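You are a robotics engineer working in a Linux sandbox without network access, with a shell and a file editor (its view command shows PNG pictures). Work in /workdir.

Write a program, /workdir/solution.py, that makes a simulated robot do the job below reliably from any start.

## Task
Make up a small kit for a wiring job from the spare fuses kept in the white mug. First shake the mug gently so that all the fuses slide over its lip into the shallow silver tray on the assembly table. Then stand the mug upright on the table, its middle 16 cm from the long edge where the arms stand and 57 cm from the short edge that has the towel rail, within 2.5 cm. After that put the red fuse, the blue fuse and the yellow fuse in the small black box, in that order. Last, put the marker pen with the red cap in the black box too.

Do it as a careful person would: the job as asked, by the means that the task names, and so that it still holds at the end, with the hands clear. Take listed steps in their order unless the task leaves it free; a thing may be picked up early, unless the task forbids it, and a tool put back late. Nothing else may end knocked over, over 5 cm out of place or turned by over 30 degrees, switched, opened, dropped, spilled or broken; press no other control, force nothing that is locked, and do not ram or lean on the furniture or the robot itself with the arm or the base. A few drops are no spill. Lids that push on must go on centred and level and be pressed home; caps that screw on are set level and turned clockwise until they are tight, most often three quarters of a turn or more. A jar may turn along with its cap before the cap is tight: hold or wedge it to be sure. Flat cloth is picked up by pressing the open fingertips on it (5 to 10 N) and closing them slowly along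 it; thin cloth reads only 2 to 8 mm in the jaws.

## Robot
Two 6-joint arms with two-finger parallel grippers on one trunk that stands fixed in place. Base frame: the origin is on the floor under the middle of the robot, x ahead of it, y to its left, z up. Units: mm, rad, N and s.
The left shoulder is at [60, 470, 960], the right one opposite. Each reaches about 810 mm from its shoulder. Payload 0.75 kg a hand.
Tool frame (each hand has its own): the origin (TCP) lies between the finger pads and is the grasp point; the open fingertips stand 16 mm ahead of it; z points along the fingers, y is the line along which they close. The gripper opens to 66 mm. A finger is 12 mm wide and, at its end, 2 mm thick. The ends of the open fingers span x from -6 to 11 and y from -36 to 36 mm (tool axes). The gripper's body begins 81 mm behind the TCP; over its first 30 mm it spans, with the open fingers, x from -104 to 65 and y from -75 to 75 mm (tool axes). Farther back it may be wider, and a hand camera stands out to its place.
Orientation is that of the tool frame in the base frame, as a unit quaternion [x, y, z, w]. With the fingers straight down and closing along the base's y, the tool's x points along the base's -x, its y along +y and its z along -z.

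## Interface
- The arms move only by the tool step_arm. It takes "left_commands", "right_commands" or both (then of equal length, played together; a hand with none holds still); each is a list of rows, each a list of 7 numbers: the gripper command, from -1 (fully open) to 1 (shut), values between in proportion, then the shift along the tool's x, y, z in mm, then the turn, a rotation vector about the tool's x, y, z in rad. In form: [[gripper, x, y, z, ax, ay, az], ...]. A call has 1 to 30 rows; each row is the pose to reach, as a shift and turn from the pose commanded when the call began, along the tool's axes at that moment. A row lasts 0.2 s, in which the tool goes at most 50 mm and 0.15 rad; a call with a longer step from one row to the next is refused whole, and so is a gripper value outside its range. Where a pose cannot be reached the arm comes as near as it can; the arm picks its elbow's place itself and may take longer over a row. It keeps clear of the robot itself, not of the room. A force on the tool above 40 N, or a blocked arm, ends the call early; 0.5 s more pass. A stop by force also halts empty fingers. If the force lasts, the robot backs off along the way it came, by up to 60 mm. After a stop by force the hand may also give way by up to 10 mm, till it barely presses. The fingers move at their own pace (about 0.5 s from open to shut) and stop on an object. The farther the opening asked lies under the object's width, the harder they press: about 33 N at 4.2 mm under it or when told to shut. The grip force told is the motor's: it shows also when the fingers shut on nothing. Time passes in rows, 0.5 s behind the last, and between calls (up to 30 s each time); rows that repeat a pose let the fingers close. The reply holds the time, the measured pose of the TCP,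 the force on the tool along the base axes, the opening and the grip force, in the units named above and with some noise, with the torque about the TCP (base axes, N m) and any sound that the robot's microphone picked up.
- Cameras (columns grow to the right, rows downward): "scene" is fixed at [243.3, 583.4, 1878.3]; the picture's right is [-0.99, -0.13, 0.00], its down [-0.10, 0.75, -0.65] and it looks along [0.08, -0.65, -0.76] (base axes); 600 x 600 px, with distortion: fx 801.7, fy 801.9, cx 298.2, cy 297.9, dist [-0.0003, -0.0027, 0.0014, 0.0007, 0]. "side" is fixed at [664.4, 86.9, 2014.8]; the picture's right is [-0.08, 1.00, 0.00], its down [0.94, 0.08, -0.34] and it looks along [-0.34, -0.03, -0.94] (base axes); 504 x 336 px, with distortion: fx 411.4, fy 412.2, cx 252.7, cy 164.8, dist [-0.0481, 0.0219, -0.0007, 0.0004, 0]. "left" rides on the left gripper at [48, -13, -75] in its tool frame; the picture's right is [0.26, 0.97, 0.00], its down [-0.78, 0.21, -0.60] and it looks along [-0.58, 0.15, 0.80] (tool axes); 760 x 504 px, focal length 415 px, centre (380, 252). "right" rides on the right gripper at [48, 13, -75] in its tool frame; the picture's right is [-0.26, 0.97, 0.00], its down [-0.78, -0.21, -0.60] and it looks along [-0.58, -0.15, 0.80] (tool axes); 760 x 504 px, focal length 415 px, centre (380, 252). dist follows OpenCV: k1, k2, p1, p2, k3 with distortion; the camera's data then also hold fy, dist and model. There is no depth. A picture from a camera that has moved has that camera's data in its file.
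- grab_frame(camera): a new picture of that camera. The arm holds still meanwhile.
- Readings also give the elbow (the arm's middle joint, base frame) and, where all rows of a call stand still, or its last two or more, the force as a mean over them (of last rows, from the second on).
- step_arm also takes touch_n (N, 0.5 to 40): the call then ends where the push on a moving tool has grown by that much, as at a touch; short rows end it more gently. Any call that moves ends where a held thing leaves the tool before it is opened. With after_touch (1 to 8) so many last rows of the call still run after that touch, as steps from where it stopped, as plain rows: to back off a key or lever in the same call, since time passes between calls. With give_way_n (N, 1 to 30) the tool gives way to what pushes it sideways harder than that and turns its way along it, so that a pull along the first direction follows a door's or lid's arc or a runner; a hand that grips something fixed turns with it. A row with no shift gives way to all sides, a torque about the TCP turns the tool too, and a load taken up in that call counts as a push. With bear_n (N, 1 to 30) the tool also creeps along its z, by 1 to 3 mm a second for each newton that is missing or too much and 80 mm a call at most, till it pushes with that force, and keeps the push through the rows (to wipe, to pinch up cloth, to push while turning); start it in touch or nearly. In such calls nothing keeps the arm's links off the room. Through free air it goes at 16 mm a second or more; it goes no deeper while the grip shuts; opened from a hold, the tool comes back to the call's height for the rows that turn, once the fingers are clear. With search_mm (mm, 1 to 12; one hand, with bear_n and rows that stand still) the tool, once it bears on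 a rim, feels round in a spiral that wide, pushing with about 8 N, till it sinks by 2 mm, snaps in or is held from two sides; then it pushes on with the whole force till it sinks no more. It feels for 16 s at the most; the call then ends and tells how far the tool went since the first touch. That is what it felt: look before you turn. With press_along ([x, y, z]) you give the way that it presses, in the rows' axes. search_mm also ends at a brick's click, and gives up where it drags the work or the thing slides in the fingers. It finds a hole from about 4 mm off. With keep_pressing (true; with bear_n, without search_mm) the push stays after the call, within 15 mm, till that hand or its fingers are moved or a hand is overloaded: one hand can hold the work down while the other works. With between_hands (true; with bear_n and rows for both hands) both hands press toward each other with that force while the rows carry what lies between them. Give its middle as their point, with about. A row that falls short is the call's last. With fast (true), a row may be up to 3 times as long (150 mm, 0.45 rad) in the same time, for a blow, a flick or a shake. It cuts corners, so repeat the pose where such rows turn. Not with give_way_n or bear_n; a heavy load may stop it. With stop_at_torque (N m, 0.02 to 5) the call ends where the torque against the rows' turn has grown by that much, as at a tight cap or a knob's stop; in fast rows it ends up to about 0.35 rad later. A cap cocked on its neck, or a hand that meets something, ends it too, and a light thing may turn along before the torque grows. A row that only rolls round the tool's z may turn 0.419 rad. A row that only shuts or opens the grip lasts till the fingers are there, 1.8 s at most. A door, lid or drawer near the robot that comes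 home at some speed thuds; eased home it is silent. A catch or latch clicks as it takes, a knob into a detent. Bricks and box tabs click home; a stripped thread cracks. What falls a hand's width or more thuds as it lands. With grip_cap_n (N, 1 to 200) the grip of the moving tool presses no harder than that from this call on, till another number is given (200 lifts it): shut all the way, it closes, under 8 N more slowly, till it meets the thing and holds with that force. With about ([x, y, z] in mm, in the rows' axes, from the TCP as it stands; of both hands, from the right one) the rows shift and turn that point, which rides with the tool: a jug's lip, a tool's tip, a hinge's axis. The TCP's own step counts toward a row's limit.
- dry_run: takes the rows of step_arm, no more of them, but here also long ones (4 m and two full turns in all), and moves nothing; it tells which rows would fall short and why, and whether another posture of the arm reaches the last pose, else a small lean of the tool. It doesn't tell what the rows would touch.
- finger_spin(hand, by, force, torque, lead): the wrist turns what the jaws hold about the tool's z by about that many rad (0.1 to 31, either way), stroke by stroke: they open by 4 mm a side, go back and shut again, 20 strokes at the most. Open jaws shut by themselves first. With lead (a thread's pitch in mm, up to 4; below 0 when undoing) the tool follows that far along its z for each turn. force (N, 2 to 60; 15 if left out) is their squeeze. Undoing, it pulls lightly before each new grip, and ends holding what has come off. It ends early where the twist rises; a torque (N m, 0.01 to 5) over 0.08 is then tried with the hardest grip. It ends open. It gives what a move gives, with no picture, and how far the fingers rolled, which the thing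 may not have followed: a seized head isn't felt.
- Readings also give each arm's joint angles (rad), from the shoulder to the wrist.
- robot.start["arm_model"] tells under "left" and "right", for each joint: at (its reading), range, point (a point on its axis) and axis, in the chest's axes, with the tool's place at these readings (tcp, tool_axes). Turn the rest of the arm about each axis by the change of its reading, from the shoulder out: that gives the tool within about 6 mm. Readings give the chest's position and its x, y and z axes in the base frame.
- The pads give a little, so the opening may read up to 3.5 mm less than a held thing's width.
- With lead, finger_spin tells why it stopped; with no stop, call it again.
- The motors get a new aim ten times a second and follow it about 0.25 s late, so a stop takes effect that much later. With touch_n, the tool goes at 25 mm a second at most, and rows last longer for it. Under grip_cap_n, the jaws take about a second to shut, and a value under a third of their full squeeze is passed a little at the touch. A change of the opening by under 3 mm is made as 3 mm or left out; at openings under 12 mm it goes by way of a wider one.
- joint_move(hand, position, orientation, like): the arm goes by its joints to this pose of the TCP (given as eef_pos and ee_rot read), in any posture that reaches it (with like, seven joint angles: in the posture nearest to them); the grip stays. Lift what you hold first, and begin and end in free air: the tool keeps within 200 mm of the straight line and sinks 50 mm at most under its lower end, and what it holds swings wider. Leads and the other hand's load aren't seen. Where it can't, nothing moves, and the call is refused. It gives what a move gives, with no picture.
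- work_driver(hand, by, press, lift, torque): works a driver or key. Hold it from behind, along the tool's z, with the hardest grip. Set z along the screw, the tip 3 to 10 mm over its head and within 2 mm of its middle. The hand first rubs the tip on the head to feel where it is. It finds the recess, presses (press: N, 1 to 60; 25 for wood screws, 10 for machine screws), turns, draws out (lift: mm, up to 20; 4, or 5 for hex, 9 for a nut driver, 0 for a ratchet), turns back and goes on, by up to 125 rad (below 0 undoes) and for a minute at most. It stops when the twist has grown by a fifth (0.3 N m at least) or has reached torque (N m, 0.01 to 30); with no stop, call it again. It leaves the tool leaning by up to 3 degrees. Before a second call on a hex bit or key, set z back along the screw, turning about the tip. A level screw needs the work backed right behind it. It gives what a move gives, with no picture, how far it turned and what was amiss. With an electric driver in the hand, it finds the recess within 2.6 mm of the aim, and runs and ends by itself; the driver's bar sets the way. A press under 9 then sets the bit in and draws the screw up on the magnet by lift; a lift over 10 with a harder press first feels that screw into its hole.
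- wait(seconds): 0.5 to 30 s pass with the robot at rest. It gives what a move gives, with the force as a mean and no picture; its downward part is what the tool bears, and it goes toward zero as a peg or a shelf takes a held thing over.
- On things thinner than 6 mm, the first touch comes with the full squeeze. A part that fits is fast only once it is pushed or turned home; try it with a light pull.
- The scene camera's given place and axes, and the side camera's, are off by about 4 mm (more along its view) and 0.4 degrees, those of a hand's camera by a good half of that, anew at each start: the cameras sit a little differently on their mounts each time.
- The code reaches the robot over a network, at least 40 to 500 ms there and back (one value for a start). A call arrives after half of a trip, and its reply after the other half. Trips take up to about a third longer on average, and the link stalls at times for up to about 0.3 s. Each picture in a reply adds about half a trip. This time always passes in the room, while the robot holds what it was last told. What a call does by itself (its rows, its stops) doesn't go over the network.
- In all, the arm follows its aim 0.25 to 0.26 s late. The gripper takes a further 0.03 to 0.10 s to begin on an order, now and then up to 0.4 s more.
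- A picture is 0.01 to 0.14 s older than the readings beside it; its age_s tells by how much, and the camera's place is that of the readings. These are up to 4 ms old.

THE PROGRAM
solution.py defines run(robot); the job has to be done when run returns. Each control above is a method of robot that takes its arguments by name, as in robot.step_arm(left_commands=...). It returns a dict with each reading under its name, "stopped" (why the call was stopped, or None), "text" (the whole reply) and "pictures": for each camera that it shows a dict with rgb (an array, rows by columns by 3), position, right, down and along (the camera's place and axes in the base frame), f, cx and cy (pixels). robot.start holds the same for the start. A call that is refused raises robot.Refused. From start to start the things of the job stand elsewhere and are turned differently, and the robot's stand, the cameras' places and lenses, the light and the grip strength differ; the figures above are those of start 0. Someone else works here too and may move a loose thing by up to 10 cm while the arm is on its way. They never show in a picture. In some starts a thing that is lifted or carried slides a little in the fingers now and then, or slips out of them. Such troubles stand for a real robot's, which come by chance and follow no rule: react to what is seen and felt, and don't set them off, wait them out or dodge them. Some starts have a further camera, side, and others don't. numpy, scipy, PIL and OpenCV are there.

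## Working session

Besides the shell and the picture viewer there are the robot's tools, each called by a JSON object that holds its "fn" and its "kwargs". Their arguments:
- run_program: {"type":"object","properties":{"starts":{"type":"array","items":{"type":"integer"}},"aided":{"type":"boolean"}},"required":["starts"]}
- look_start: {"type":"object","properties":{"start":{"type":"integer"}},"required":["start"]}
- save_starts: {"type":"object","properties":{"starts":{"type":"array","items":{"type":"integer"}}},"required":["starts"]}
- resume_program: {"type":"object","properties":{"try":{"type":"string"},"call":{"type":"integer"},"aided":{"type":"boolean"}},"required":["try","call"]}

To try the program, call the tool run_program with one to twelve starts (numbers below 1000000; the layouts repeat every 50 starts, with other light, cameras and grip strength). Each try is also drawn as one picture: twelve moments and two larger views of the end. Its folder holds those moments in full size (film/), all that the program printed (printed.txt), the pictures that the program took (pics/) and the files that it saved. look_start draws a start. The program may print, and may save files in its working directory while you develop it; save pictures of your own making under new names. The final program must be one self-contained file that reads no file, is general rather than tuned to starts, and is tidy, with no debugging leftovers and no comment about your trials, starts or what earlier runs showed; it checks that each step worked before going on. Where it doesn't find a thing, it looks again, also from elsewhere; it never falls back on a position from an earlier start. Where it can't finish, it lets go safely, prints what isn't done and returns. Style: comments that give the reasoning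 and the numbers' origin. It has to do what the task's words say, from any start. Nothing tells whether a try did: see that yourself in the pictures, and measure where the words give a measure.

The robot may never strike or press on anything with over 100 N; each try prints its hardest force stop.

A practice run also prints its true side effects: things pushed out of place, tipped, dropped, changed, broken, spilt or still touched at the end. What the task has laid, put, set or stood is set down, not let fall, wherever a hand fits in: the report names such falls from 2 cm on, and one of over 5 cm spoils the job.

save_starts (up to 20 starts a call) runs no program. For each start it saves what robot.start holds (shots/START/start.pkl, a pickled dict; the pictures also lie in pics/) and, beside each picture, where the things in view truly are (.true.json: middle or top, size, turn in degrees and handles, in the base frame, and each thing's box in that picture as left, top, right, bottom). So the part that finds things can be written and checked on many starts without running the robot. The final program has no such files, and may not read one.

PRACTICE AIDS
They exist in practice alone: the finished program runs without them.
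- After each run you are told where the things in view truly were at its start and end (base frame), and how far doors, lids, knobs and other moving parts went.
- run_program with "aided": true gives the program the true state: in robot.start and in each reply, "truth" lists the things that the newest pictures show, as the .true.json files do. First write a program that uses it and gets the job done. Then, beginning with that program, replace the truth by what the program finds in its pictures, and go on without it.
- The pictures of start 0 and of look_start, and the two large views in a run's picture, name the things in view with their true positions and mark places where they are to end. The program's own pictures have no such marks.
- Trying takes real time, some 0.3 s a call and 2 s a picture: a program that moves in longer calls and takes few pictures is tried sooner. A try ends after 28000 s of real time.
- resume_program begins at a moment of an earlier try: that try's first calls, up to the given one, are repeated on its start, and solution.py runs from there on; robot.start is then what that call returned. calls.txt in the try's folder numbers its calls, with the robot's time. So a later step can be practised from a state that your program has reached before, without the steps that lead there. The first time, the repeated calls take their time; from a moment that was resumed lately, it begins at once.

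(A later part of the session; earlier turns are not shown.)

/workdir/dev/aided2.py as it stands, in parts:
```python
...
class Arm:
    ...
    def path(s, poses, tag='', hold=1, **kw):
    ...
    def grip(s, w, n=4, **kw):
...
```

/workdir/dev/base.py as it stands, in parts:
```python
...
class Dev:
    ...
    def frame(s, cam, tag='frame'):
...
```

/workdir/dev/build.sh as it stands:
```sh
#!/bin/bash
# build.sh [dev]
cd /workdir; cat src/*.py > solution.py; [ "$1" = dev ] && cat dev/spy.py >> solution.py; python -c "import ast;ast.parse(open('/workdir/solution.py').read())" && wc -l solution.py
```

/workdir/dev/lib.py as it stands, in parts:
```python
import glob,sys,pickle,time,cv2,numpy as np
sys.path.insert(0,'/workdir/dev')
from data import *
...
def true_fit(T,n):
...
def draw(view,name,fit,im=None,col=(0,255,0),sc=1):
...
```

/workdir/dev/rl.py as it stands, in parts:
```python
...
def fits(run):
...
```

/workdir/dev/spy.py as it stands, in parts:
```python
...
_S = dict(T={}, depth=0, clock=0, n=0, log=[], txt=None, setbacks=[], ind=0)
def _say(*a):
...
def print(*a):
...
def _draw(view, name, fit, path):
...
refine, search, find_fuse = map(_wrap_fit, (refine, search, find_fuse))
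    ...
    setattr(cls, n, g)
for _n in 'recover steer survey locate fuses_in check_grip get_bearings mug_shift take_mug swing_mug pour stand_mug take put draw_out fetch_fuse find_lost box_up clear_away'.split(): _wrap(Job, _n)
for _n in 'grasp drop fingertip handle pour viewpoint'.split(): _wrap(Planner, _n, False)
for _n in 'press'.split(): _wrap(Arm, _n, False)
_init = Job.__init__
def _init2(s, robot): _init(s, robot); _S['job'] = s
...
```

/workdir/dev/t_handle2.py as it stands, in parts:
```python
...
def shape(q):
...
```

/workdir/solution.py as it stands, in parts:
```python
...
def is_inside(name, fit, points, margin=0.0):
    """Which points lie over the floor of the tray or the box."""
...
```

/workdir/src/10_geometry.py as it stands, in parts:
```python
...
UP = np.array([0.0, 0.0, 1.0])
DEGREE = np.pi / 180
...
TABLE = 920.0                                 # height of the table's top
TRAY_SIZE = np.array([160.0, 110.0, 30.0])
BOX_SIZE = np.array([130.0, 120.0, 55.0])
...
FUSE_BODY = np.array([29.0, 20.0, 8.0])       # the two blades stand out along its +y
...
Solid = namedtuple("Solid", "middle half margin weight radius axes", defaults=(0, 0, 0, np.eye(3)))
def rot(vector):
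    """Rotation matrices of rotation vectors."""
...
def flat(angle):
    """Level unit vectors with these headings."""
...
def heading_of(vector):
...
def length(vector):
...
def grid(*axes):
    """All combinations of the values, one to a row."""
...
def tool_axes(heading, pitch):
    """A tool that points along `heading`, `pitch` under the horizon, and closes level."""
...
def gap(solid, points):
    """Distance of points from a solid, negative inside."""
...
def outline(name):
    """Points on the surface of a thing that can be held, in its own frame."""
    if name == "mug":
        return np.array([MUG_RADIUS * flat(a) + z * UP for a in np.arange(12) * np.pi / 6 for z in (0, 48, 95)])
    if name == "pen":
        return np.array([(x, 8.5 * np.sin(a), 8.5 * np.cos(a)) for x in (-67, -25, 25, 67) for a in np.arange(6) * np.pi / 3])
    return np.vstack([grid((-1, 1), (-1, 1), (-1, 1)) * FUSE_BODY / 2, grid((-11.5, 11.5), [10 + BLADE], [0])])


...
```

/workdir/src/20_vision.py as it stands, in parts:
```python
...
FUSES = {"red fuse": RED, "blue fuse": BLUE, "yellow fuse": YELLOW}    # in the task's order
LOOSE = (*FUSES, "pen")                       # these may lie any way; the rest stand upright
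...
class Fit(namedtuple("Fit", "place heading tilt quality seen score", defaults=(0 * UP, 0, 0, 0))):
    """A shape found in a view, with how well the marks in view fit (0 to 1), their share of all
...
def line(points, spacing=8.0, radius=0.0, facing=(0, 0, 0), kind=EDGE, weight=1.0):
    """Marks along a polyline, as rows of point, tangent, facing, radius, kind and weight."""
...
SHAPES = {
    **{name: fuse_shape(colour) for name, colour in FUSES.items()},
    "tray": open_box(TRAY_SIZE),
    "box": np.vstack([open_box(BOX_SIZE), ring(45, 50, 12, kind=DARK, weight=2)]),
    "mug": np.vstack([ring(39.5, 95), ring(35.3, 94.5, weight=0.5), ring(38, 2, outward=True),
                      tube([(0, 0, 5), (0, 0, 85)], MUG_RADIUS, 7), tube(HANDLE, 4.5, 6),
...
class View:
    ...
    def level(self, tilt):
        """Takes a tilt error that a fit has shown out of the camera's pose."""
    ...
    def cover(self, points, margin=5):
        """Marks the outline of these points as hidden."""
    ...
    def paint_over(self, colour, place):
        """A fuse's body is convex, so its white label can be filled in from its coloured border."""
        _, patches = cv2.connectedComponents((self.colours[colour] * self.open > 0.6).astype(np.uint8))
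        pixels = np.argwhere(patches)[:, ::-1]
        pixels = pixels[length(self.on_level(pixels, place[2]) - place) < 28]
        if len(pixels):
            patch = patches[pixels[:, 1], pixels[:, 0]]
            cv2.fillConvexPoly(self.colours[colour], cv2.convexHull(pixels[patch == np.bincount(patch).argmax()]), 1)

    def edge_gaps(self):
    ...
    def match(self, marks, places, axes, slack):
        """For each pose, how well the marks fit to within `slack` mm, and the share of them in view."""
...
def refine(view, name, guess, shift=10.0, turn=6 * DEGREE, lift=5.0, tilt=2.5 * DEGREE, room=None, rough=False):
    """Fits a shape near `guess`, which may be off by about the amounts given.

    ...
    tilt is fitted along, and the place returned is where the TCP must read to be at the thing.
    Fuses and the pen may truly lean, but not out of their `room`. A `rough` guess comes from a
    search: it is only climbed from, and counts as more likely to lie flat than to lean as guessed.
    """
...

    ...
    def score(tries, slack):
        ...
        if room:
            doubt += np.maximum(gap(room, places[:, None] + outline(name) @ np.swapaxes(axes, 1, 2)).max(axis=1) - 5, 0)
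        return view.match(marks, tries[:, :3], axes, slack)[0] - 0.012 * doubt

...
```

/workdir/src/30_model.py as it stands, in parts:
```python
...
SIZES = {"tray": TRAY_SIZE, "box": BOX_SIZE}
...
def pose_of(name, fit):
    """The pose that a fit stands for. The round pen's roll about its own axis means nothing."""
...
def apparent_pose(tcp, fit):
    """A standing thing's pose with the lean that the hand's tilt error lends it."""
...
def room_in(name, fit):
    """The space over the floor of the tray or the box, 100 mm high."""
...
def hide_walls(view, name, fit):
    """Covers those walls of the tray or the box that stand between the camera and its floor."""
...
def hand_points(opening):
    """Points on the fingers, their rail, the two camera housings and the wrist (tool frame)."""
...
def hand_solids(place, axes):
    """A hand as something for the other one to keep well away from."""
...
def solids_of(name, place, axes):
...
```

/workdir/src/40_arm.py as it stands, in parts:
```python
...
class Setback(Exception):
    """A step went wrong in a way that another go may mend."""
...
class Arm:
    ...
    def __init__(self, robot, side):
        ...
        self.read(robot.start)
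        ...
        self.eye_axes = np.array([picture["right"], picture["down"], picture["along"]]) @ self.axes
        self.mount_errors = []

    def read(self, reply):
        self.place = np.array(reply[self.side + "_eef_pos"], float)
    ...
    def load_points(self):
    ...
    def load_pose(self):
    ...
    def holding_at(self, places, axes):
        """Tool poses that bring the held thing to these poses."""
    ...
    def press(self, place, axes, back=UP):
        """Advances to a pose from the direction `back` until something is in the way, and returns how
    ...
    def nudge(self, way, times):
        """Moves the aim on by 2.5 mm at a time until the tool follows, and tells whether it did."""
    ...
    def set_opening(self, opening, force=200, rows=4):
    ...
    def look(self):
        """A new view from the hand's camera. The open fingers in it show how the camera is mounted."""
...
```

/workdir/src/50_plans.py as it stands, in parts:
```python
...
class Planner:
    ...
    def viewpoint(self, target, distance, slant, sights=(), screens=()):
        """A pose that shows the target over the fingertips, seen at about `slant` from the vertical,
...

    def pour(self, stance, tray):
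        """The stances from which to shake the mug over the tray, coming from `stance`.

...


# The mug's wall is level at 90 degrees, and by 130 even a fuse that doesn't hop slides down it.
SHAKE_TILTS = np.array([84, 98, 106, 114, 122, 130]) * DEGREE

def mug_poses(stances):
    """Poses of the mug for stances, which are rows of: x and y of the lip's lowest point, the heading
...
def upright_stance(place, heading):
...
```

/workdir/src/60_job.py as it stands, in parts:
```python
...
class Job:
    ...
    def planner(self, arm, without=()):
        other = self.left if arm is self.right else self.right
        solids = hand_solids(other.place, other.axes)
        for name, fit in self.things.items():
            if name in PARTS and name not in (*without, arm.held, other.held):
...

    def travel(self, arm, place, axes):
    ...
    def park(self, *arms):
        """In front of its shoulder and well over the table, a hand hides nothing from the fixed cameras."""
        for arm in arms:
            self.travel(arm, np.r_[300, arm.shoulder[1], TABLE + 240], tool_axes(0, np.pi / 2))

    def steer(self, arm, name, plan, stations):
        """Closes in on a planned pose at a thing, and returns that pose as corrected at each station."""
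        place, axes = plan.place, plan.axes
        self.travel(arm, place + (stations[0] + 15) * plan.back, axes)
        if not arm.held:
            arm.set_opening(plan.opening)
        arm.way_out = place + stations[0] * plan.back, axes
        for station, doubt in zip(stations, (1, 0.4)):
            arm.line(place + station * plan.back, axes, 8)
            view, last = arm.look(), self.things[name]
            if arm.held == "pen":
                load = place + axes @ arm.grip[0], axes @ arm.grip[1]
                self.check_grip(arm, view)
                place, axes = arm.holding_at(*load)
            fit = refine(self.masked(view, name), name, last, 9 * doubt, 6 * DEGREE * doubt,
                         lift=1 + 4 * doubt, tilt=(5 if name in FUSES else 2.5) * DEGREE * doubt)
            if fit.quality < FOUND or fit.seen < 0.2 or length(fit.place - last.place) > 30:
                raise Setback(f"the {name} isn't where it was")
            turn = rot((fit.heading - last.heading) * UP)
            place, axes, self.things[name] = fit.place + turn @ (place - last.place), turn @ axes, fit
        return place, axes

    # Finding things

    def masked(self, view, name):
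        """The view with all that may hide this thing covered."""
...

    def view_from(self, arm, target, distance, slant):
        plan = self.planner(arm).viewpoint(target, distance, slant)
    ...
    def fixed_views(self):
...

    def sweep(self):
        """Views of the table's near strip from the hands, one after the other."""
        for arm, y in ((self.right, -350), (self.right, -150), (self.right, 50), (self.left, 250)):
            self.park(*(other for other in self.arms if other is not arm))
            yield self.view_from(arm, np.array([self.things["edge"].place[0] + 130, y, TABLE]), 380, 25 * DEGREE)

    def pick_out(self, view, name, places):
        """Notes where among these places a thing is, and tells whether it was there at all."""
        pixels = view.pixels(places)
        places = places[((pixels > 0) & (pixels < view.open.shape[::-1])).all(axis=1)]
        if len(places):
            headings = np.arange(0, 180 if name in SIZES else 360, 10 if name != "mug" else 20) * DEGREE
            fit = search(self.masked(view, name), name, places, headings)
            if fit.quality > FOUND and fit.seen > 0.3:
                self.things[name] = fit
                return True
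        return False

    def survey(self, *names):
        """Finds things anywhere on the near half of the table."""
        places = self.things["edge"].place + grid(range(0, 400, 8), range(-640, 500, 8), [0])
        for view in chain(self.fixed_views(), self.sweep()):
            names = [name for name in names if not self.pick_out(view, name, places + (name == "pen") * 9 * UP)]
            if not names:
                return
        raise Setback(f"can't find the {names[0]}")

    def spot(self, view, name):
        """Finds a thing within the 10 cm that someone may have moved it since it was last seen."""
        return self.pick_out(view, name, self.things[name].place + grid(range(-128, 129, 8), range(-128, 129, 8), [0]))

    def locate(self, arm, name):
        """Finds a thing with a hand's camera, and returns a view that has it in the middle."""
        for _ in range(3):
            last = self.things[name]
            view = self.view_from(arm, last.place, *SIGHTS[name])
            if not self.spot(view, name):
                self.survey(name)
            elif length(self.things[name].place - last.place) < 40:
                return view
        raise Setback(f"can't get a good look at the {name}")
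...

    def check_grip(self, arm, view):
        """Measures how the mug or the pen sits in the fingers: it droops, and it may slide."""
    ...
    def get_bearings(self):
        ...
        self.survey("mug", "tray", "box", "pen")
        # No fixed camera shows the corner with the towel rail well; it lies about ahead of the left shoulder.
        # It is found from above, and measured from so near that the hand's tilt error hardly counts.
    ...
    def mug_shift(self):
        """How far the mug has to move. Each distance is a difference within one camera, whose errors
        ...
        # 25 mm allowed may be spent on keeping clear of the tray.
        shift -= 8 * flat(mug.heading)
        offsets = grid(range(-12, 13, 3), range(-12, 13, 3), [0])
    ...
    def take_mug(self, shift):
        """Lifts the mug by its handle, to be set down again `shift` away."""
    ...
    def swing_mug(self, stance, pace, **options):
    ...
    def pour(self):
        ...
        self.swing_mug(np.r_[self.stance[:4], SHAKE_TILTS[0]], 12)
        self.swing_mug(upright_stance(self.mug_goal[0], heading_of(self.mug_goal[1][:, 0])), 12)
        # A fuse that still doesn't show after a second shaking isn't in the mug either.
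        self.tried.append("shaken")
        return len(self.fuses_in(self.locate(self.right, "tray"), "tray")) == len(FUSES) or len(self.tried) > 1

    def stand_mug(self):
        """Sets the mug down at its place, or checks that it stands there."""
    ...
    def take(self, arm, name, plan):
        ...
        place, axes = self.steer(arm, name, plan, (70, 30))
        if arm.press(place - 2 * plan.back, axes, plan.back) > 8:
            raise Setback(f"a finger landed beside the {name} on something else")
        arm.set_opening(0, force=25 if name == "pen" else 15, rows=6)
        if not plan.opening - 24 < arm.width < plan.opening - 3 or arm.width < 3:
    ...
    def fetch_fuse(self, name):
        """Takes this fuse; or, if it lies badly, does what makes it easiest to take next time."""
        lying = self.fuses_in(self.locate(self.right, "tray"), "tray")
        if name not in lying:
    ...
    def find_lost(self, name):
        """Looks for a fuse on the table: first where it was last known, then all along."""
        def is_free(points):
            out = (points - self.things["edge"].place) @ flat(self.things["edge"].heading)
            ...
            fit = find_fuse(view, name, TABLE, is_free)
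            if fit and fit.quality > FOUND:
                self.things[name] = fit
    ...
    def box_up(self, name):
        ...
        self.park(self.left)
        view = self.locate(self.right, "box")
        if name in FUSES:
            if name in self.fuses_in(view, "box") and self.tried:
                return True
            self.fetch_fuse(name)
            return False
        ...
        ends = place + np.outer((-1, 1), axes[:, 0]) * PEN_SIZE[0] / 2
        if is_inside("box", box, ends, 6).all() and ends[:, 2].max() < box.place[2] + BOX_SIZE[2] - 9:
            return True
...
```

```bash
cd /workdir && cat > dev/ed.py <<'E'
G,V,M,A,P,J=['/workdir/src/%s.py'%n for n in '10_geometry 20_vision 30_model 40_arm 50_plans 60_job'.split()]
H='/workdir/src/00_head.py'; SPY='/workdir/dev/spy.py'
def sub(path, old, new, count=1):
    s=open(path).read()
    assert s.count(old)>=1, (path, old)
    assert count!=1 or s.count(old)==1, (path, old, s.count(old))
    open(path,'w').write(s.replace(old,new))
def between(path, a, b, new):
    s=open(path).read(); i=s.index(a); j=s.index(b,i)
    open(path,'w').write(s[:i]+new+s[j:])
E
python - <<'E'
import sys; sys.path.insert(0,'/workdir/dev')
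from ed import *
sub(J,'''        solids = hand_solids(other.place, other.axes)
''','''        solids = [] if "other hand" in without else hand_solids(other.place, other.axes)
''')
sub(J,'''        for arm in arms:
            self.travel(arm, np.r_[300, arm.shoulder[1], TABLE + 240], tool_axes(0, np.pi / 2))
''','''        for arm in arms:
            if arm.held != "mug":
                self.travel(arm, np.r_[300, arm.shoulder[1], TABLE + 240], tool_axes(0, np.pi / 2))
''')
between(J,'    def steer(','    # Finding things','''    def steer(self, arm, name, plan, stations):
        """Closes in on a planned pose at a thing, and returns that pose as corrected at each station."""
        place, axes = plan.place, rot(arm.tilt) @ plan.axes if name in LOOSE else plan.axes
        self.travel(arm, place + (stations[0] + 15) * plan.back, axes)
        if not arm.held:
            arm.set_opening(plan.opening)
        arm.way_out = place + stations[0] * plan.back, axes
        for station, doubt in zip(stations, (1, 0.4)):
            arm.line(place + station * plan.back, axes, 8)
            view, last = arm.look(), self.things[name]
            if arm.held == "pen":
                load = place + axes @ arm.grip[0], axes @ arm.grip[1]
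                self.check_grip(arm, view)
                place, axes = arm.holding_at(*load)
            fit = refine(self.masked(view, name, arm.tilt), name, last, 9 * doubt, 6 * DEGREE * doubt,
                         lift=1 + 4 * doubt, tilt=(5 if name in FUSES else 2.5) * DEGREE * doubt)
            if fit.seen < 0.2 and doubt < 1:    # the fingers hide it by now
                break
            if fit.quality < FOUND or fit.seen < 0.2 or length(fit.place - last.place) > 30:
                raise Setback(f"the {name} isn't where it was")
            turn = rot((fit.heading - last.heading) * UP)
            place, axes, self.things[name] = fit.place + turn @ (place - last.place), turn @ axes, fit
        return place, axes

''')
between(J,'    def masked(','    def view_from','''    def masked(self, view, name, tilt):
        """The view with all that may hide this thing covered. What is loose doesn't show the camera's
        tilt error, so the known `tilt` is taken out for it."""
        for arm in self.arms:
            if arm.held:
                view.cover(arm.place + arm.load_points() @ arm.axes.T)
        if name in LOOSE:
            view.level(tilt)
            for container in SIZES:
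                hide_walls(view, container, self.things[container])
        if name in FUSES:
            view.paint_over(FUSES[name], self.things[name].place)
        return view

''')
between(J,'    def sweep(','    def check_grip','''    def sweep(self):
        """Views of the table's near strip from the hands, one after the other."""
        for arm, y in ((self.right, -350), (self.right, -150), (self.right, 50), (self.left, 250)):
            if arm.held != "mug":
                self.park(*(other for other in self.arms if other is not arm))
                yield self.view_from(arm, np.array([self.things["edge"].place[0] + 130, y, TABLE]), 380, 25 * DEGREE)

    def pick_out(self, view, name, around, spans, tilt=0 * UP):
        """Notes where a thing is within these spans in x and y, and tells whether it was there at all."""
        headings = np.arange(0, 180 if name in SIZES else 360, 20 if name == "mug" else 10) * DEGREE
        tries = grid(*(np.arange(*span, 8) for span in spans), [TABLE + 9 * (name == "pen")], headings) + [*around[:2], 0, 0]
        pixels = self.masked(view, name, tilt).pixels(tries[:, :3])
        tries = tries[((pixels > 0) & (pixels < view.open.shape[::-1])).all(axis=1)]
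        if len(tries):
            fit = search(view, name, tries[:, :3], tries[:, 3])
            if fit.quality > FOUND and fit.seen > 0.3:
                self.things[name] = fit
                return True
        return False

    def survey(self, *names):
        """Finds things anywhere on the near half of the table."""
        for view in chain(self.fixed_views(), self.sweep()):
            names = [name for name in names if not self.pick_out(view, name, self.things["edge"].place, ((0, 400), (-640, 500)))]
            if not names:
                return
        raise Setback(f"can't find the {names[0]}")

    def locate(self, arm, name):
        """Finds a thing with a hand's camera, and returns a view that has it in the middle. Someone may
        have moved it by 10 cm since it was last seen."""
        for _ in range(3):
            last = self.things[name]
            view = self.view_from(arm, last.place, *SIGHTS[name])
            if not self.pick_out(view, name, last.place, [(-128, 129)] * 2, arm.tilt):
                self.survey(name)
            elif length(self.things[name].place - last.place) < 40:
                arm.tilt = arm.tilt if name in LOOSE else self.things[name].tilt
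                return view
        raise Setback(f"can't get a good look at the {name}")

    def fuses_in(self, container):
        """The names of the fuses that show in the tray or the box; their fits are noted."""
        view, names = self.locate(self.right, container), []
        view.level(self.right.tilt)
        hide_walls(view, container, self.things[container])
        for name in FUSES:
            fuse = find_fuse(view, name, room_in(container, self.things[container]))
            if fuse and fuse.quality > FOUND:
                self.things[name] = fuse
                names.append(name)
        return names

''')
between(J,'        # No fixed camera shows the corner','    # The mug\n','''        # No fixed camera shows the corner with the towel rail well; it lies somewhat left of the left
        # shoulder. It is found from above, and measured from so near that the hand's errors hardly count.
        place = edge.place + self.left.shoulder[1] * flat(edge.heading + np.pi / 2)
        self.travel(self.left, place + (10, (90, 190, 10)[self.setbacks % 3], 240), tool_axes(20 * DEGREE, np.pi / 2))
        tries = grid(range(-40, 41, 5), range(-20, 441, 5), [0], np.arange(-6, 7, 2) * DEGREE) + [*place, edge.heading]
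        far = search(self.left.look(), "corner", tries[:, :3], tries[:, 3], tilt=1.5 * DEGREE)
        if far.quality < FOUND:
            raise Setback("can't find the table's corner")
        guess = Fit(np.r_[far.place[:2], TABLE], edge.heading)
        self.travel(self.left, guess.place + (0, -30, 70), tool_axes(45 * DEGREE, np.pi / 2))
        near = refine(self.left.look(), "corner", guess, turn=3 * DEGREE)
        self.things["corner"] = near if near.quality > FOUND and length(near.place - guess.place) < 25 else far
        return True

''')
between(J,'    def pour(','    def stand_mug','''    def bring_mug_back(self):
        """Brings the mug upright over its place."""
        if self.stance[4] > SHAKE_TILTS[0]:
            self.swing_mug(np.r_[self.stance[:4], SHAKE_TILTS[0]], 12)
        self.swing_mug(upright_stance(self.mug_goal[0], heading_of(self.mug_goal[1][:, 0])), 12)

    def post_watch(self, stances):
        """Takes the right hand's camera to where the mug, on its way through these stances, leaves most
        of the tray in sight. Returns a first view from there, and the tray's fit in it."""
        tray, planner, screens = self.things["tray"], self.planner(self.right), []
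        for pose in zip(*mug_poses(np.vstack([np.linspace(self.stance, stances[0], 4), stances[-2:]]))):
            screens += solids_of("mug", *pose) + hand_solids(*self.left.holding_at(*pose))
        planner.solids += screens
        rim = tray.place + grid((-0.5, 0, 0.5), (-0.5, 0, 0.5), [1]) * TRAY_SIZE @ rot(tray.heading * UP).T
        plan = planner.viewpoint(tray.place, 350, 40 * DEGREE, rim, screens)
        self.travel(self.right, plan.place, plan.axes)
        view = self.right.look()
        fit = refine(self.masked(view, "tray", None), "tray", tray)
        if fit.quality < FOUND or length(fit.place - tray.place) > 30:
            raise Setback("the tray isn't where it was")
        return view, fit

    def tray_stays(self, first, fit):
        """Whether the tray's edges still show as in the first view, where mug and hand don't hide them."""
        view, (place, axes) = self.right.look(), apparent_pose(first.pivot, fit)
        for points in (self.left.load_points(), hand_points(self.left.width)):
            view.cover(self.left.place + points @ self.left.axes.T, 15)
        first.open = view.open
        (before, seen), (now, _) = (one.match(SHAPES["tray"], place[None], axes[None], 1.5) for one in (first, view))
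        return before[0] - now[0] < 0.22 * max(seen[0], 0.15)

    def pour(self):
        """Shakes the mug out over the tray, as long as the right hand's camera sees the tray stay put."""
        if not self.left.held:
            self.take_mug(self.mug_shift())
        self.bring_mug_back()
        self.locate(self.right, "tray")
        stances, cost = self.planner(self.left, ["other hand"]).pour(self.stance, self.things["tray"])
        watch = self.post_watch(stances)
        self.swing_mug(stances[0], 12)
        for stance in stances[1:]:
            if self.tried.count("alarm") < 3 and not self.tray_stays(*watch):    # three in a row are false
                self.tried.append("alarm")
                raise Setback("the tray seems to have been moved")
            self.swing_mug(stance, 4, wobble=6 * flat(stance[2]))
        self.bring_mug_back()
        # A fuse that still doesn't show after a second shaking isn't in the mug either.
        self.tried.append("shaken")
        return len(self.fuses_in("tray")) == len(FUSES) or self.tried.count("shaken") > 1

''')
sub(J,'''        self.swing_mug(upright_stance(self.mug_goal[0], heading_of(self.mug_goal[1][:, 0])), 12)
        self.check_grip(arm, arm.look())
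        place, axes = arm.holding_at''','''        self.bring_mug_back()
        self.check_grip(arm, arm.look())
        place, axes = arm.holding_at''')
sub(J,'''        if arm.press(place - 2 * plan.back, axes, plan.back) > 8:
            raise Setback(f"a finger landed beside the {name} on something else")
''','''        short = arm.press(place - 2 * plan.back, axes, plan.back)
        if short > 8:
            raise Setback(f"a finger landed beside the {name} on something else")
        if short > 3.5:    # fingers that close while they press on the tray drag it along
            arm.nudge(UP, 4)
''')
sub(J,'''lying = self.fuses_in(self.locate(self.right, "tray"), "tray")''','''lying = self.fuses_in("tray")''')
between(J,'        def is_free(points):','            if fit and fit.quality','''        edge, last = self.things["edge"], self.things.get(name, self.things["tray"])
        strip = Solid(edge.place + 145 * flat(edge.heading) + 50 * UP, (145, 1000, 50), axes=edge.axes)
        for view in chain([self.view_from(self.right, last.place, 300, 20 * DEGREE)], self.sweep()):
            for other in ("pen", "box"):
                place, axes = pose_of(other, self.things[other])
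                view.cover(place + outline(other) @ axes.T, 12)
            fit = find_fuse(view, name, strip)
''')
sub(G,'''    return np.vstack([grid((-1, 1), (-1, 1), (-1, 1)) * FUSE_BODY''','''    if name == "box":
        return grid((-0.5, 0.5), (-0.5, 0.5), (0, 1)) * BOX_SIZE
    return np.vstack([grid((-1, 1), (-1, 1), (-1, 1)) * FUSE_BODY''')
sub(G,'"""Points on the surface of a thing that can be held, in its own frame."""','"""Points on the surface of a thing, in its own frame."""')
sub(J,'''        view = self.locate(self.right, "box")
        if name in FUSES:
            if name in self.fuses_in(view, "box") and self.tried:
                return True
''','''        boxed = self.fuses_in("box")
        if name in FUSES:
            if name in boxed and self.tried:
                return True
''')
sub(J,'''is_inside("box", box, ends, 6).all() and''','''gap(room_in("box", box), ends).max() < 6 and''')
sub(J,"shift -= 8 * flat(mug.heading)","shift -= 7 * flat(mug.heading)")
sub(A,'''        self.mount_errors = []
''','''        self.mount_errors = []
        self.tilt = 0 * UP                   # by which the hand's readings last made standing things lean
''')
sub(SPY,"take_mug swing_mug pour","take_mug swing_mug post_watch pour")
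sub(SPY,"_init = Job.__init__",'''_stays = Job.tray_stays
def _stays2(s, first, fit):
    views = []; look = s.right.look
    s.right.look = lambda: (views.append(look()), views[-1])[1]
    try: r = _stays(s, first, fit)
    finally: del s.right.look
    place, axes = apparent_pose(first.pivot, fit); m = [v.match(SHAPES['tray'], place[None], axes[None], 1.5) for v in (first, views[0])]
    _S['n'] += 1; _draw(views[0], 'tray', fit, 'f%03d' % _S['n'])
    _say('   #%d' % _S['n'], 'tray_stays', r, 'seen %.2f drop %.2f' % (m[0][1][0], (m[0][0][0] - m[1][0][0]) / max(m[0][1][0], .15)), 'true mug', _S['T']['mug']['centre'], _S['T']['mug']['tilt'], 'read', s.left.load_pose()[0] + s.left.load_pose()[1] @ [19, 0, 47.5], 'fuses', [o['centre'] for o in _S['T']['fuses']])
    return r
Job.tray_stays = _stays2
_init = Job.__init__''')
E
dev/build.sh dev; cat dev/lib.py dev/t_fuse2.py
```

```text
1419 solution.py
import glob,sys,pickle,time,cv2,numpy as np
sys.path.insert(0,'/workdir/dev')
from data import *
from tr import load
from mont import mont
np.set_printoptions(precision=1,suppress=True,linewidth=200)
for _f in sorted(glob.glob('/workdir/src/*.py')): exec(compile(open(_f).read(),_f,'exec'))
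def true_fit(T,n):
    o=T['marker pen' if n=='pen' else n]; a=np.radians(o['yaw']); c=np.array(o['centre'],float)
    if n=='mug': c-=19*flat(a)
    return Fit(np.array([c[0],c[1],c[2] if n=='pen' else 920.]),a)
def true_corner(T):
    top=T['assembly table']['top']; return np.array([top[0]-412,top[1]+923,920.])
def canvas(view,sc=1):
    im=np.ascontiguousarray(view.rgb[...,::-1]).copy()
    cs,_=cv2.findContours(view.open,cv2.RETR_LIST,cv2.CHAIN_APPROX_SIMPLE); cv2.drawContours(im,cs,-1,(255,0,255),1)
    return im if sc==1 else cv2.resize(im,None,fx=sc,fy=sc,interpolation=cv2.INTER_CUBIC)
def draw(view,name,fit,im=None,col=(0,255,0),sc=1):
    marks=SHAPES[name]
    if im is None: im=canvas(view,sc)
    R=rot(fit.tilt)@rot(fit.heading*UP); o=fit.place if name=='pen' or name in FUSES else view.pivot+rot(fit.tilt)@(fit.place-view.pivot)
    for m in marks:
        P=o+R@m[:3];t=R@m[3:6];c=P-view.eye
        if (R@m[6:9])@c>0: continue
        s=np.cross(t,c);d=np.linalg.norm(s);s/=d;r=m[9]
        P=P+np.cross(t,s)*r*r/d+s*r*np.sqrt(max(0,1-r*r/d/d))
        if (P-view.eye)@view.axes[2]<5: continue
        a,b=(np.clip(view.pixels(np.array([P-1.5*t,P+1.5*t]))*sc-0.5,-3000,3000)*16).astype(int)
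        if m[10]==0: cv2.line(im,tuple(a),tuple(b),col,1,cv2.LINE_AA,4)
        elif name not in FUSES: cv2.circle(im,tuple((a+b)//2),24,(255,128,0),-1,cv2.LINE_AA,4)
    return im
_M={}
def view_of(e,at=None):
    p=pic(e); h=hand(e)
    if h:
        key=(e['run'],e['cam'])
        if key not in _M:
            st=[x for x in entries(e['run']) if x['cam']==e['cam'] and hand(x)[2]>60][:3]
            _M[key]=max((mount_error(pic(x),*hand(x)) for x in st),key=lambda x:x[1])[0]
        p['position']=p['position']-h[1]@_M[key]
        if at is not None:
            Q=at[1]@h[1].T; p['position']=at[0]+Q@(p['position']-h[0])
            for k in('right','down','along'): p[k]=Q@p[k]
            h=(*at,h[2])
    return View(p,h)
def fs(f,t=None):
    return (f'err {f.place-t.place} yaw {np.degrees(wrap(f.heading-t.heading)):5.1f}' if t else f'at {f.place} {np.degrees(f.heading):.0f}')+f' tilt {np.degrees(f.tilt[:2])} q {f.quality:.2f} seen {f.seen:.2f} s {f.score:.2f}'
from rl import *
for run in sys.argv[1:]:
  for e in fits(run):
    if e['f']!='find_fuse': continue
    th=e['things']; cont=min(SIZES,key=lambda c:length(th[c].place-e['fit'].place)); t=th[cont]
    if not e['T']['fuses']: continue
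    c=e['fit'].place+6*e['fit'].axes[:,1]; o=min(e['T']['fuses'],key=lambda o:length(o['centre']-c))
    if 'all' not in sys.argv[0] and min(o['tilt'],180-o['tilt'])<3 and length(e['fit'].tilt)<.15: continue
    v=view(e); t0=time.time(); f=find_fuse(v,e['name'],t.place[2]+FLOOR,lambda P:is_inside(cont,t,P,8))
    T=dict(e['T']); off=t.place-true_fit(T,cont).place
    d=lambda f:'%s tilt %3.0f q %.2f s %.2f'%(f.place+6*f.axes[:,1]-o['centre']-off,np.degrees(length(f.tilt)),f.quality,f.score)
    print(run,e['n'],e['name'][0],cont,'true',o['tilt'],o['centre'][2],'old',d(e['fit']),'| new',d(f),'%.1fs'%(time.time()-t0),flush=True)
```

```bash
cd /workdir/dev && export OMP_NUM_THREADS=1 OPENBLAS_NUM_THREADS=1 && sed -i "s/f=find_fuse(v,e\['name'\],t.place\[2\]+FLOOR,lambda P:is_inside(cont,t,P,8))/f=find_fuse(v,e['name'],room_in(cont,t))/" t_fuse2.py && (python t_fuse2.py 014_start2 | head -12 | cut -c1-170 > /tmp/a.txt & python t_fuse2.py 015_start4 015_start3 | head -24 | cut -c1-170; wait; cat /tmp/a.txt)
```

```text
015_start4 157 b tray true 0 928.0 old [ 7.8 11.3 11.1] tilt  58 q 0.77 s 0.72 | new [ 6.1 11.9 12. ] tilt   4 q 0.75 s 0.73 1.2s
015_start4 172 r tray true 90 940.0 old [13.  16.  -1.6] tilt  56 q 0.90 s 0.85 | new [3.2 2.5 3.3] tilt 108 q 0.84 s 0.78 1.4s
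015_start4 179 r tray true 90 940.0 old [ 5.2  4.7 -6.1] tilt  40 q 0.81 s 0.77 | new [4.  3.7 2. ] tilt  72 q 0.85 s 0.79 1.7s
015_start4 185 r tray true 90 940.0 old [14.  -0.7 -5.6] tilt  49 q 0.87 s 0.82 | new [3.8 3.8 1.3] tilt  74 q 0.87 s 0.82 1.7s
015_start4 197 r tray true 90 940.0 old [14.3  0.1 -7.3] tilt  48 q 0.88 s 0.83 | new [ -5.4 -11.7  17.3] tilt  45 q 0.88 s 0.80 1.7s
015_start4 206 r tray true 90 940.0 old [15.7  1.6 -6.2] tilt  53 q 0.93 s 0.88 | new [ -5.1 -11.8  19.5] tilt  53 q 0.88 s 0.79 1.7s
015_start4 207 b tray true 0 928.0 old [ 1.4  0.9 -2.9] tilt   9 q 0.95 s 0.94 | new [ 1.1  0.7 -2.4] tilt   9 q 0.94 s 0.94 1.7s
015_start4 212 r tray true 90 940.0 old [13.1 -0.3 -6.5] tilt  51 q 0.86 s 0.80 | new [ -4.4 -10.8  18. ] tilt  53 q 0.88 s 0.79 1.7s
015_start4 213 b tray true 0 928.0 old [ 1.2  2.4 -3.3] tilt   9 q 0.95 s 0.94 | new [ 0.2  1.4 -1.6] tilt  11 q 0.95 s 0.94 1.5s
015_start4 221 r tray true 90 940.0 old [ 2.1 -6.1 -3. ] tilt  74 q 0.84 s 0.78 | new [-0.1  3.9  9.4] tilt  69 q 0.86 s 0.80 1.5s
015_start4 227 r tray true 90 940.0 old [ 4.   4.8 -3.1] tilt  55 q 0.85 s 0.81 | new [2.2 1.4 0.7] tilt  95 q 0.87 s 0.81 1.4s
015_start4 228 b tray true 0 928.0 old [-0.5 -2.8 -1.6] tilt  28 q 0.90 s 0.87 | new [-0.8 -3.4 -0.9] tilt  29 q 0.90 s 0.86 1.4s
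015_start4 234 r tray true 90 940.0 old [-2.5 -2.7  6.8] tilt  24 q 0.95 s 0.89 | new [-0.6  0.4  2.3] tilt  87 q 0.95 s 0.89 1.2s
015_start4 241 r tray true 90 940.0 old [ 1.9  9.9 -3.9] tilt 103 q 0.87 s 0.79 | new [-2.7  3.1 10.5] tilt  66 q 0.87 s 0.81 1.2s
015_start3 40 r tray true 20 933.0 old [-1.7  0.4  5.4] tilt  13 q 0.93 s 0.90 | new [-2.1  0.4  6. ] tilt  14 q 0.93 s 0.91 1.9s
015_start3 41 b tray true 20 934.0 old [-3.9  0.4 10.6] tilt   7 q 0.96 s 0.92 | new [-4.   0.5 10.9] tilt   7 q 0.96 s 0.95 1.5s
015_start3 49 r tray true 20 933.0 old [0.4 0.5 1.6] tilt  15 q 0.89 s 0.87 | new [-0.3 -0.3  3.8] tilt  15 q 0.89 s 0.87 1.3s
015_start3 50 b tray true 20 934.0 old [-0.4 -0.1  4. ] tilt   8 q 0.95 s 0.94 | new [-2.4 -0.8  9.1] tilt   4 q 0.95 s 0.94 1.3s
014_start2 26 r tray true 16 933.0 old [  8.6   5.2 -12.3] tilt  54 q 0.87 s 0.80 | new [ 3.7  0.6 -1.7] tilt  17 q 0.93 s 0.91 1.9s
014_start2 35 r tray true 16 933.0 old [  5.1   6.5 -10.2] tilt  62 q 0.86 s 0.80 | new [ 2.8  1.5 -1.8] tilt  19 q 0.92 s 0.90 1.9s
014_start2 41 r tray true 16 933.0 old [ 6.3  1.9 -7.1] tilt  56 q 0.86 s 0.81 | new [ 3.7  0.5 -2.4] tilt  15 q 0.93 s 0.91 1.9s
014_start2 48 r tray true 17 933.0 old [ 4.   4.3 -8.1] tilt  62 q 0.86 s 0.81 | new [-0.7 -1.4  3.3] tilt  19 q 0.92 s 0.90 1.4s
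014_start2 54 r tray true 17 933.0 old [ 3.6  4.  -7.9] tilt  63 q 0.86 s 0.81 | new [-0.6 -1.4  3.6] tilt  20 q 0.93 s 0.90 1.2s
014_start2 61 r tray true 19 933.0 old [ 2.2  3.1 -0.6] tilt  30 q 0.82 s 0.78 | new [0.8 0.8 0.1] tilt  20 q 0.94 s 0.91 1.5s
014_start2 70 r tray true 15 932.0 old [ 2.7  2.2 -2.6] tilt   9 q 0.81 s 0.80 | new [ 1.9  1.2 -2.6] tilt  15 q 0.94 s 0.92 1.5s
014_start2 139 r box true 0 928.0 old [ 11.2 -36.5   5. ] tilt  85 q 0.85 s 0.79 | new [ -0.8 -44.5  11.8] tilt  91 q 0.88 s 0.82 1.4s
014_start2 140 b box true 180 928.0 old [-0.2  1.2  5.6] tilt  54 q 0.84 s 0.79 | new [-0.3  1.9 10.5] tilt  59 q 0.88 s 0.84 1.5s
014_start2 141 y box true 0 928.0 old [ 9.7 -0.5  1. ] tilt  94 q 0.79 s 0.73 | new [ 8.  -1.6 13.6] tilt  84 q 0.84 s 0.78 1.7s
```

```bash
cd /workdir && python - <<'E'
import sys; sys.path.insert(0,'/workdir/dev')
from ed import *
sub(V,'''            doubt += np.maximum(gap(room, places[:, None] + outline(name) @ np.swapaxes(axes, 1, 2)).max(axis=1) - 5, 0)
''','''            corners = places[:, None] + outline(name) @ np.swapaxes(axes, 1, 2)
            hovering = corners[..., 2].min(axis=1) - (room.middle[2] - room.half[2]) - FUSE_BODY[2]
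            doubt += np.maximum(gap(room, corners).max(axis=1) - 5, 0) + np.maximum(hovering, 0) / 3
''')
sub(V,"Fuses and the pen may truly lean, but not out of their `room`. A `rough` guess comes from a\n    search: it is only climbed from, and counts as more likely to lie flat than to lean as guessed.","Fuses and the pen may truly lean; a fuse stays within its `room`, and hardly higher than on\n    another. A `rough` guess comes from a search: it is only climbed from, and counts as more\n    likely to lie flat than to lean as guessed.")
E
cd dev; export OMP_NUM_THREADS=1 OPENBLAS_NUM_THREADS=1; cat > t3.py <<'E'
from rl import *
ims=[]
for e in fits('015_start4'):
    if e['n'] not in (172,179,185,197,206,212,221,227,234,241): continue
    t=e['things']['tray']; o=[o for o in e['T']['fuses'] if o['tilt']==90][0]
    v=view(e); f=find_fuse(v,e['name'],room_in('tray',t)); off=t.place-true_fit(dict(e['T']),'tray').place
    print(e['n'],f.place+6*f.axes[:,1]-o['centre']-off,'tilt %.0f q %.2f s %.2f'%(np.degrees(length(f.tilt)),f.quality,f.score), f.axes[2].round(2)*10)
    im=draw(v,e['name'],f,sc=3); c=(v.pixels(f.place)*3).astype(int); ims.append(im[c[1]-130:c[1]+130,c[0]-130:c[0]+130])
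cv2.imwrite('/workdir/v/a.png',np.vstack([np.hstack(ims[:5]),np.hstack(ims[5:])]))
E
python t3.py
```

```text
172 [2.8 2.2 3.8] tilt 108 q 0.84 s 0.78 [ 2.8 -9.1 -3.1]
179 [3.5 3.2 1.9] tilt 74 q 0.85 s 0.80 [-2.4 -9.3  2.8]
185 [3.5 3.6 1.6] tilt 74 q 0.87 s 0.82 [-1.4 -9.5  2.7]
197 [-0.4 -5.1  3.3] tilt 73 q 0.83 s 0.77 [ 2.8 -9.2  2.9]
206 [-1.5  0.1 10.8] tilt 66 q 0.80 s 0.73 [-8.8  2.4  4.1]
212 [ -3.5 -11.8   7.6] tilt 70 q 0.84 s 0.78 [ 6.5 -6.8  3.4]
221 [-0.1  4.   9.4] tilt 69 q 0.86 s 0.79 [-8.8  3.1  3.6]
227 [2.  1.1 1.1] tilt 95 q 0.87 s 0.81 [ 0.8 -9.9 -0.9]
234 [-0.3  0.6  1.9] tilt 87 q 0.95 s 0.89 [ -0.1 -10.    0.6]
241 [-2.5  3.9  9.5] tilt 66 q 0.87 s 0.81 [-8.7  2.7  4.1]
```

View /workdir/v/a.png

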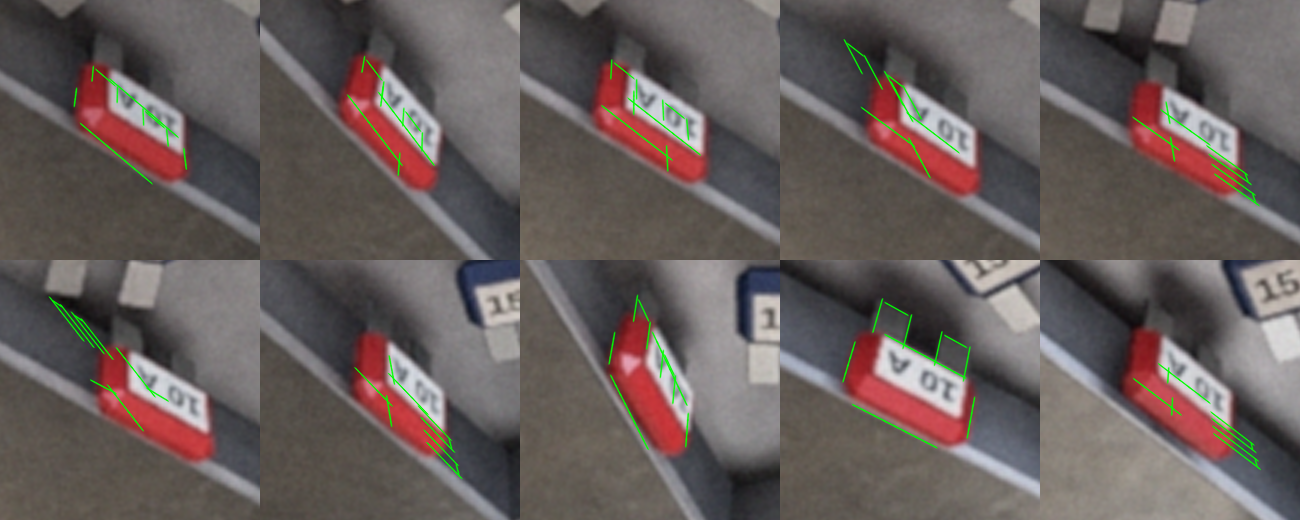

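```bash
cd /workdir && python - <<'E'
import sys; sys.path.insert(0,'/workdir/dev')
from ed import *
sub(V,'''        """A fuse's body is convex, so its white label can be filled in from its coloured border."""''','''        """Fills in a fuse's white label from its coloured border. From aside only half of that shows,
        but the body's outline is convex, and symmetric about the middle of its longest chord."""''')
sub(V,'''            cv2.fillConvexPoly(self.colours[colour], cv2.convexHull(pixels[patch == np.bincount(patch).argmax()]), 1)
''','''            hull = cv2.convexHull(pixels[patch == np.bincount(patch).argmax()])[:, 0]
            i, j = divmod(length(hull[:, None] - hull).argmax(), len(hull))
            cv2.fillConvexPoly(self.colours[colour], cv2.convexHull(np.vstack([hull, hull[i] + hull[j] - hull])), 1)
''')
E
cd dev; export OMP_NUM_THREADS=1 OPENBLAS_NUM_THREADS=1; python t3.py & python t_fuse2.py 014_start2 015_start3| cut -c1-170; wait
```

```text
172 [-1.3  0.1  3. ] tilt 92 q 0.92 s 0.86 [ 1.  -9.9 -0.3]
179 [-1.4 -0.3  3. ] tilt 91 q 0.91 s 0.85 [ -0.1 -10.   -0.2]
185 [-2.3  1.6  3. ] tilt 90 q 0.89 s 0.83 [  0.1 -10.   -0. ]
197 [-1.2  1.1  0.8] tilt 90 q 0.93 s 0.87 [ -0.1 -10.    0. ]
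206 [ 1.   0.6 -0.7] tilt 86 q 0.93 s 0.87 [  0.3 -10.    0.7]
212 [ 1.1  3.  -1.9] tilt 88 q 0.91 s 0.85 [ -0.1 -10.    0.3]
221 [-1.4 -0.1  2.9] tilt 91 q 0.94 s 0.88 [  0.  -10.   -0.2]
227 [ 0.2  2.2 -1.9] tilt 99 q 0.85 s 0.79 [-1.3 -9.8 -1.6]
234 [-0.5  0.3  2.1] tilt 86 q 0.95 s 0.89 [ -0.2 -10.    0.8]
241 [-0.6  1.1  1.5] tilt 82 q 0.89 s 0.83 [-1.  -9.9  1.4]
014_start2 26 r tray true 16 933.0 old [  8.6   5.2 -12.3] tilt  54 q 0.87 s 0.80 | new [ 3.7  0.6 -1.8] tilt  16 q 0.93 s 0.91 1.9s
014_start2 35 r tray true 16 933.0 old [  5.1   6.5 -10.2] tilt  62 q 0.86 s 0.80 | new [ 1.6 -0.1  1.2] tilt  20 q 0.91 s 0.88 1.9s
014_start2 41 r tray true 16 933.0 old [ 6.3  1.9 -7.1] tilt  56 q 0.86 s 0.81 | new [ 1.5 -1.4  1.8] tilt  16 q 0.93 s 0.91 1.9s
014_start2 48 r tray true 17 933.0 old [ 4.   4.3 -8.1] tilt  62 q 0.86 s 0.81 | new [-0.5 -1.2  3.3] tilt  17 q 0.91 s 0.89 1.8s
014_start2 54 r tray true 17 933.0 old [ 3.6  4.  -7.9] tilt  63 q 0.86 s 0.81 | new [-0.6 -1.3  3.3] tilt  19 q 0.93 s 0.90 1.8s
014_start2 61 r tray true 19 933.0 old [ 2.2  3.1 -0.6] tilt  30 q 0.82 s 0.78 | new [ 0.9  0.9 -0.5] tilt  20 q 0.94 s 0.92 1.8s
014_start2 70 r tray true 15 932.0 old [ 2.7  2.2 -2.6] tilt   9 q 0.81 s 0.80 | new [ 1.6  0.7 -1.7] tilt  16 q 0.94 s 0.92 1.9s
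014_start2 139 r box true 0 928.0 old [ 11.2 -36.5   5. ] tilt  85 q 0.85 s 0.79 | new [  0.2 -50.5  11.8] tilt  89 q 0.87 s 0.81 1.9s
014_start2 140 b box true 180 928.0 old [-0.2  1.2  5.6] tilt  54 q 0.84 s 0.79 | new [-0.3  0.6 -0.6] tilt   0 q 0.90 s 0.90 1.8s
014_start2 141 y box true 0 928.0 old [ 9.7 -0.5  1. ] tilt  94 q 0.79 s 0.73 | new [3.9 0.2 6.2] tilt  30 q 0.79 s 0.75 1.9s
015_start3 40 r tray true 20 933.0 old [-1.7  0.4  5.4] tilt  13 q 0.93 s 0.90 | new [-1.7  0.4  5.3] tilt  13 q 0.85 s 0.83 1.5s
015_start3 41 b tray true 20 934.0 old [-3.9  0.4 10.6] tilt   7 q 0.96 s 0.92 | new [-1.5  0.4  4.9] tilt  18 q 0.95 s 0.93 1.4s
015_start3 49 r tray true 20 933.0 old [0.4 0.5 1.6] tilt  15 q 0.89 s 0.87 | new [-3.2 -2.6 11.7] tilt  39 q 0.88 s 0.84 2.0s
015_start3 50 b tray true 20 934.0 old [-0.4 -0.1  4. ] tilt   8 q 0.95 s 0.94 | new [0.1 0.  2.5] tilt   7 q 0.95 s 0.94 1.2s
```

```bash
cd /workdir && python - <<'E'
import sys; sys.path.insert(0,'/workdir/dev')
from ed import *
sub(V,'''        """Fills in a fuse's white label from its coloured border. From aside only half of that shows,
        but the body's outline is convex, and symmetric about the middle of its longest chord."""''','''        """Fills in a fuse's white label from its coloured border. From aside only half of that shows;
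        the other half, mirrored through the middle of the longest chord, is marked as likely."""''')
sub(V,'''            cv2.fillConvexPoly(self.colours[colour], cv2.convexHull(np.vstack([hull, hull[i] + hull[j] - hull])), 1)
''','''            cv2.fillConvexPoly(self.colours[colour], cv2.convexHull(np.vstack([hull, hull[i] + hull[j] - hull])), 0.6)
            cv2.fillConvexPoly(self.colours[colour], hull, 1)
''')
E
cd dev; export OMP_NUM_THREADS=1 OPENBLAS_NUM_THREADS=1; python t3.py & python t_fuse2.py  015_start3| cut -c1-170; wait; cd ..; python dev/fm.py 2 0.7 015_start3 49:z 50:z
```

```text
015_start3 40 r tray true 20 933.0 old [-1.7  0.4  5.4] tilt  13 q 0.93 s 0.90 | new [-1.6  0.5  5.1] tilt  13 q 0.88 s 0.86 1.5s
015_start3 41 b tray true 20 934.0 old [-3.9  0.4 10.6] tilt   7 q 0.96 s 0.92 | new [-1.4  0.4  4.4] tilt  20 q 0.95 s 0.92 1.4s
015_start3 49 r tray true 20 933.0 old [0.4 0.5 1.6] tilt  15 q 0.89 s 0.87 | new [-2.8 -2.1  9.6] tilt  35 q 0.88 s 0.84 1.8s
015_start3 50 b tray true 20 934.0 old [-0.4 -0.1  4. ] tilt   8 q 0.95 s 0.94 | new [-0.1 -0.   3.1] tilt   8 q 0.95 s 0.94 1.8s
172 [ 1.   1.9 -0.2] tilt 91 q 0.87 s 0.82 [  0.9 -10.   -0.1]
179 [-0.8  0.1  2.2] tilt 92 q 0.85 s 0.79 [ -0.1 -10.   -0.3]
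185 [-2.8  1.3  3.8] tilt 91 q 0.83 s 0.77 [  0.3 -10.   -0.2]
197 [-0.3  1.8  0.4] tilt 93 q 0.88 s 0.82 [  0.4 -10.   -0.5]
206 [-11.1  -8.6  16.9] tilt 39 q 0.84 s 0.72 [5.9 2.  7.8]
212 [-2.3  0.4  3.8] tilt 87 q 0.86 s 0.80 [ -0.4 -10.    0.5]
221 [-1.2  0.1  2.7] tilt 91 q 0.90 s 0.84 [ -0.  -10.   -0.1]
227 [-0.3  0.4  0.8] tilt 95 q 0.83 s 0.76 [ -0.3 -10.   -0.8]
234 [-0.9 -0.1  3. ] tilt 87 q 0.95 s 0.89 [ -0.1 -10.    0.5]
241 [-0.3  1.2  1.2] tilt 82 q 0.85 s 0.79 [-1.  -9.8  1.4]
```

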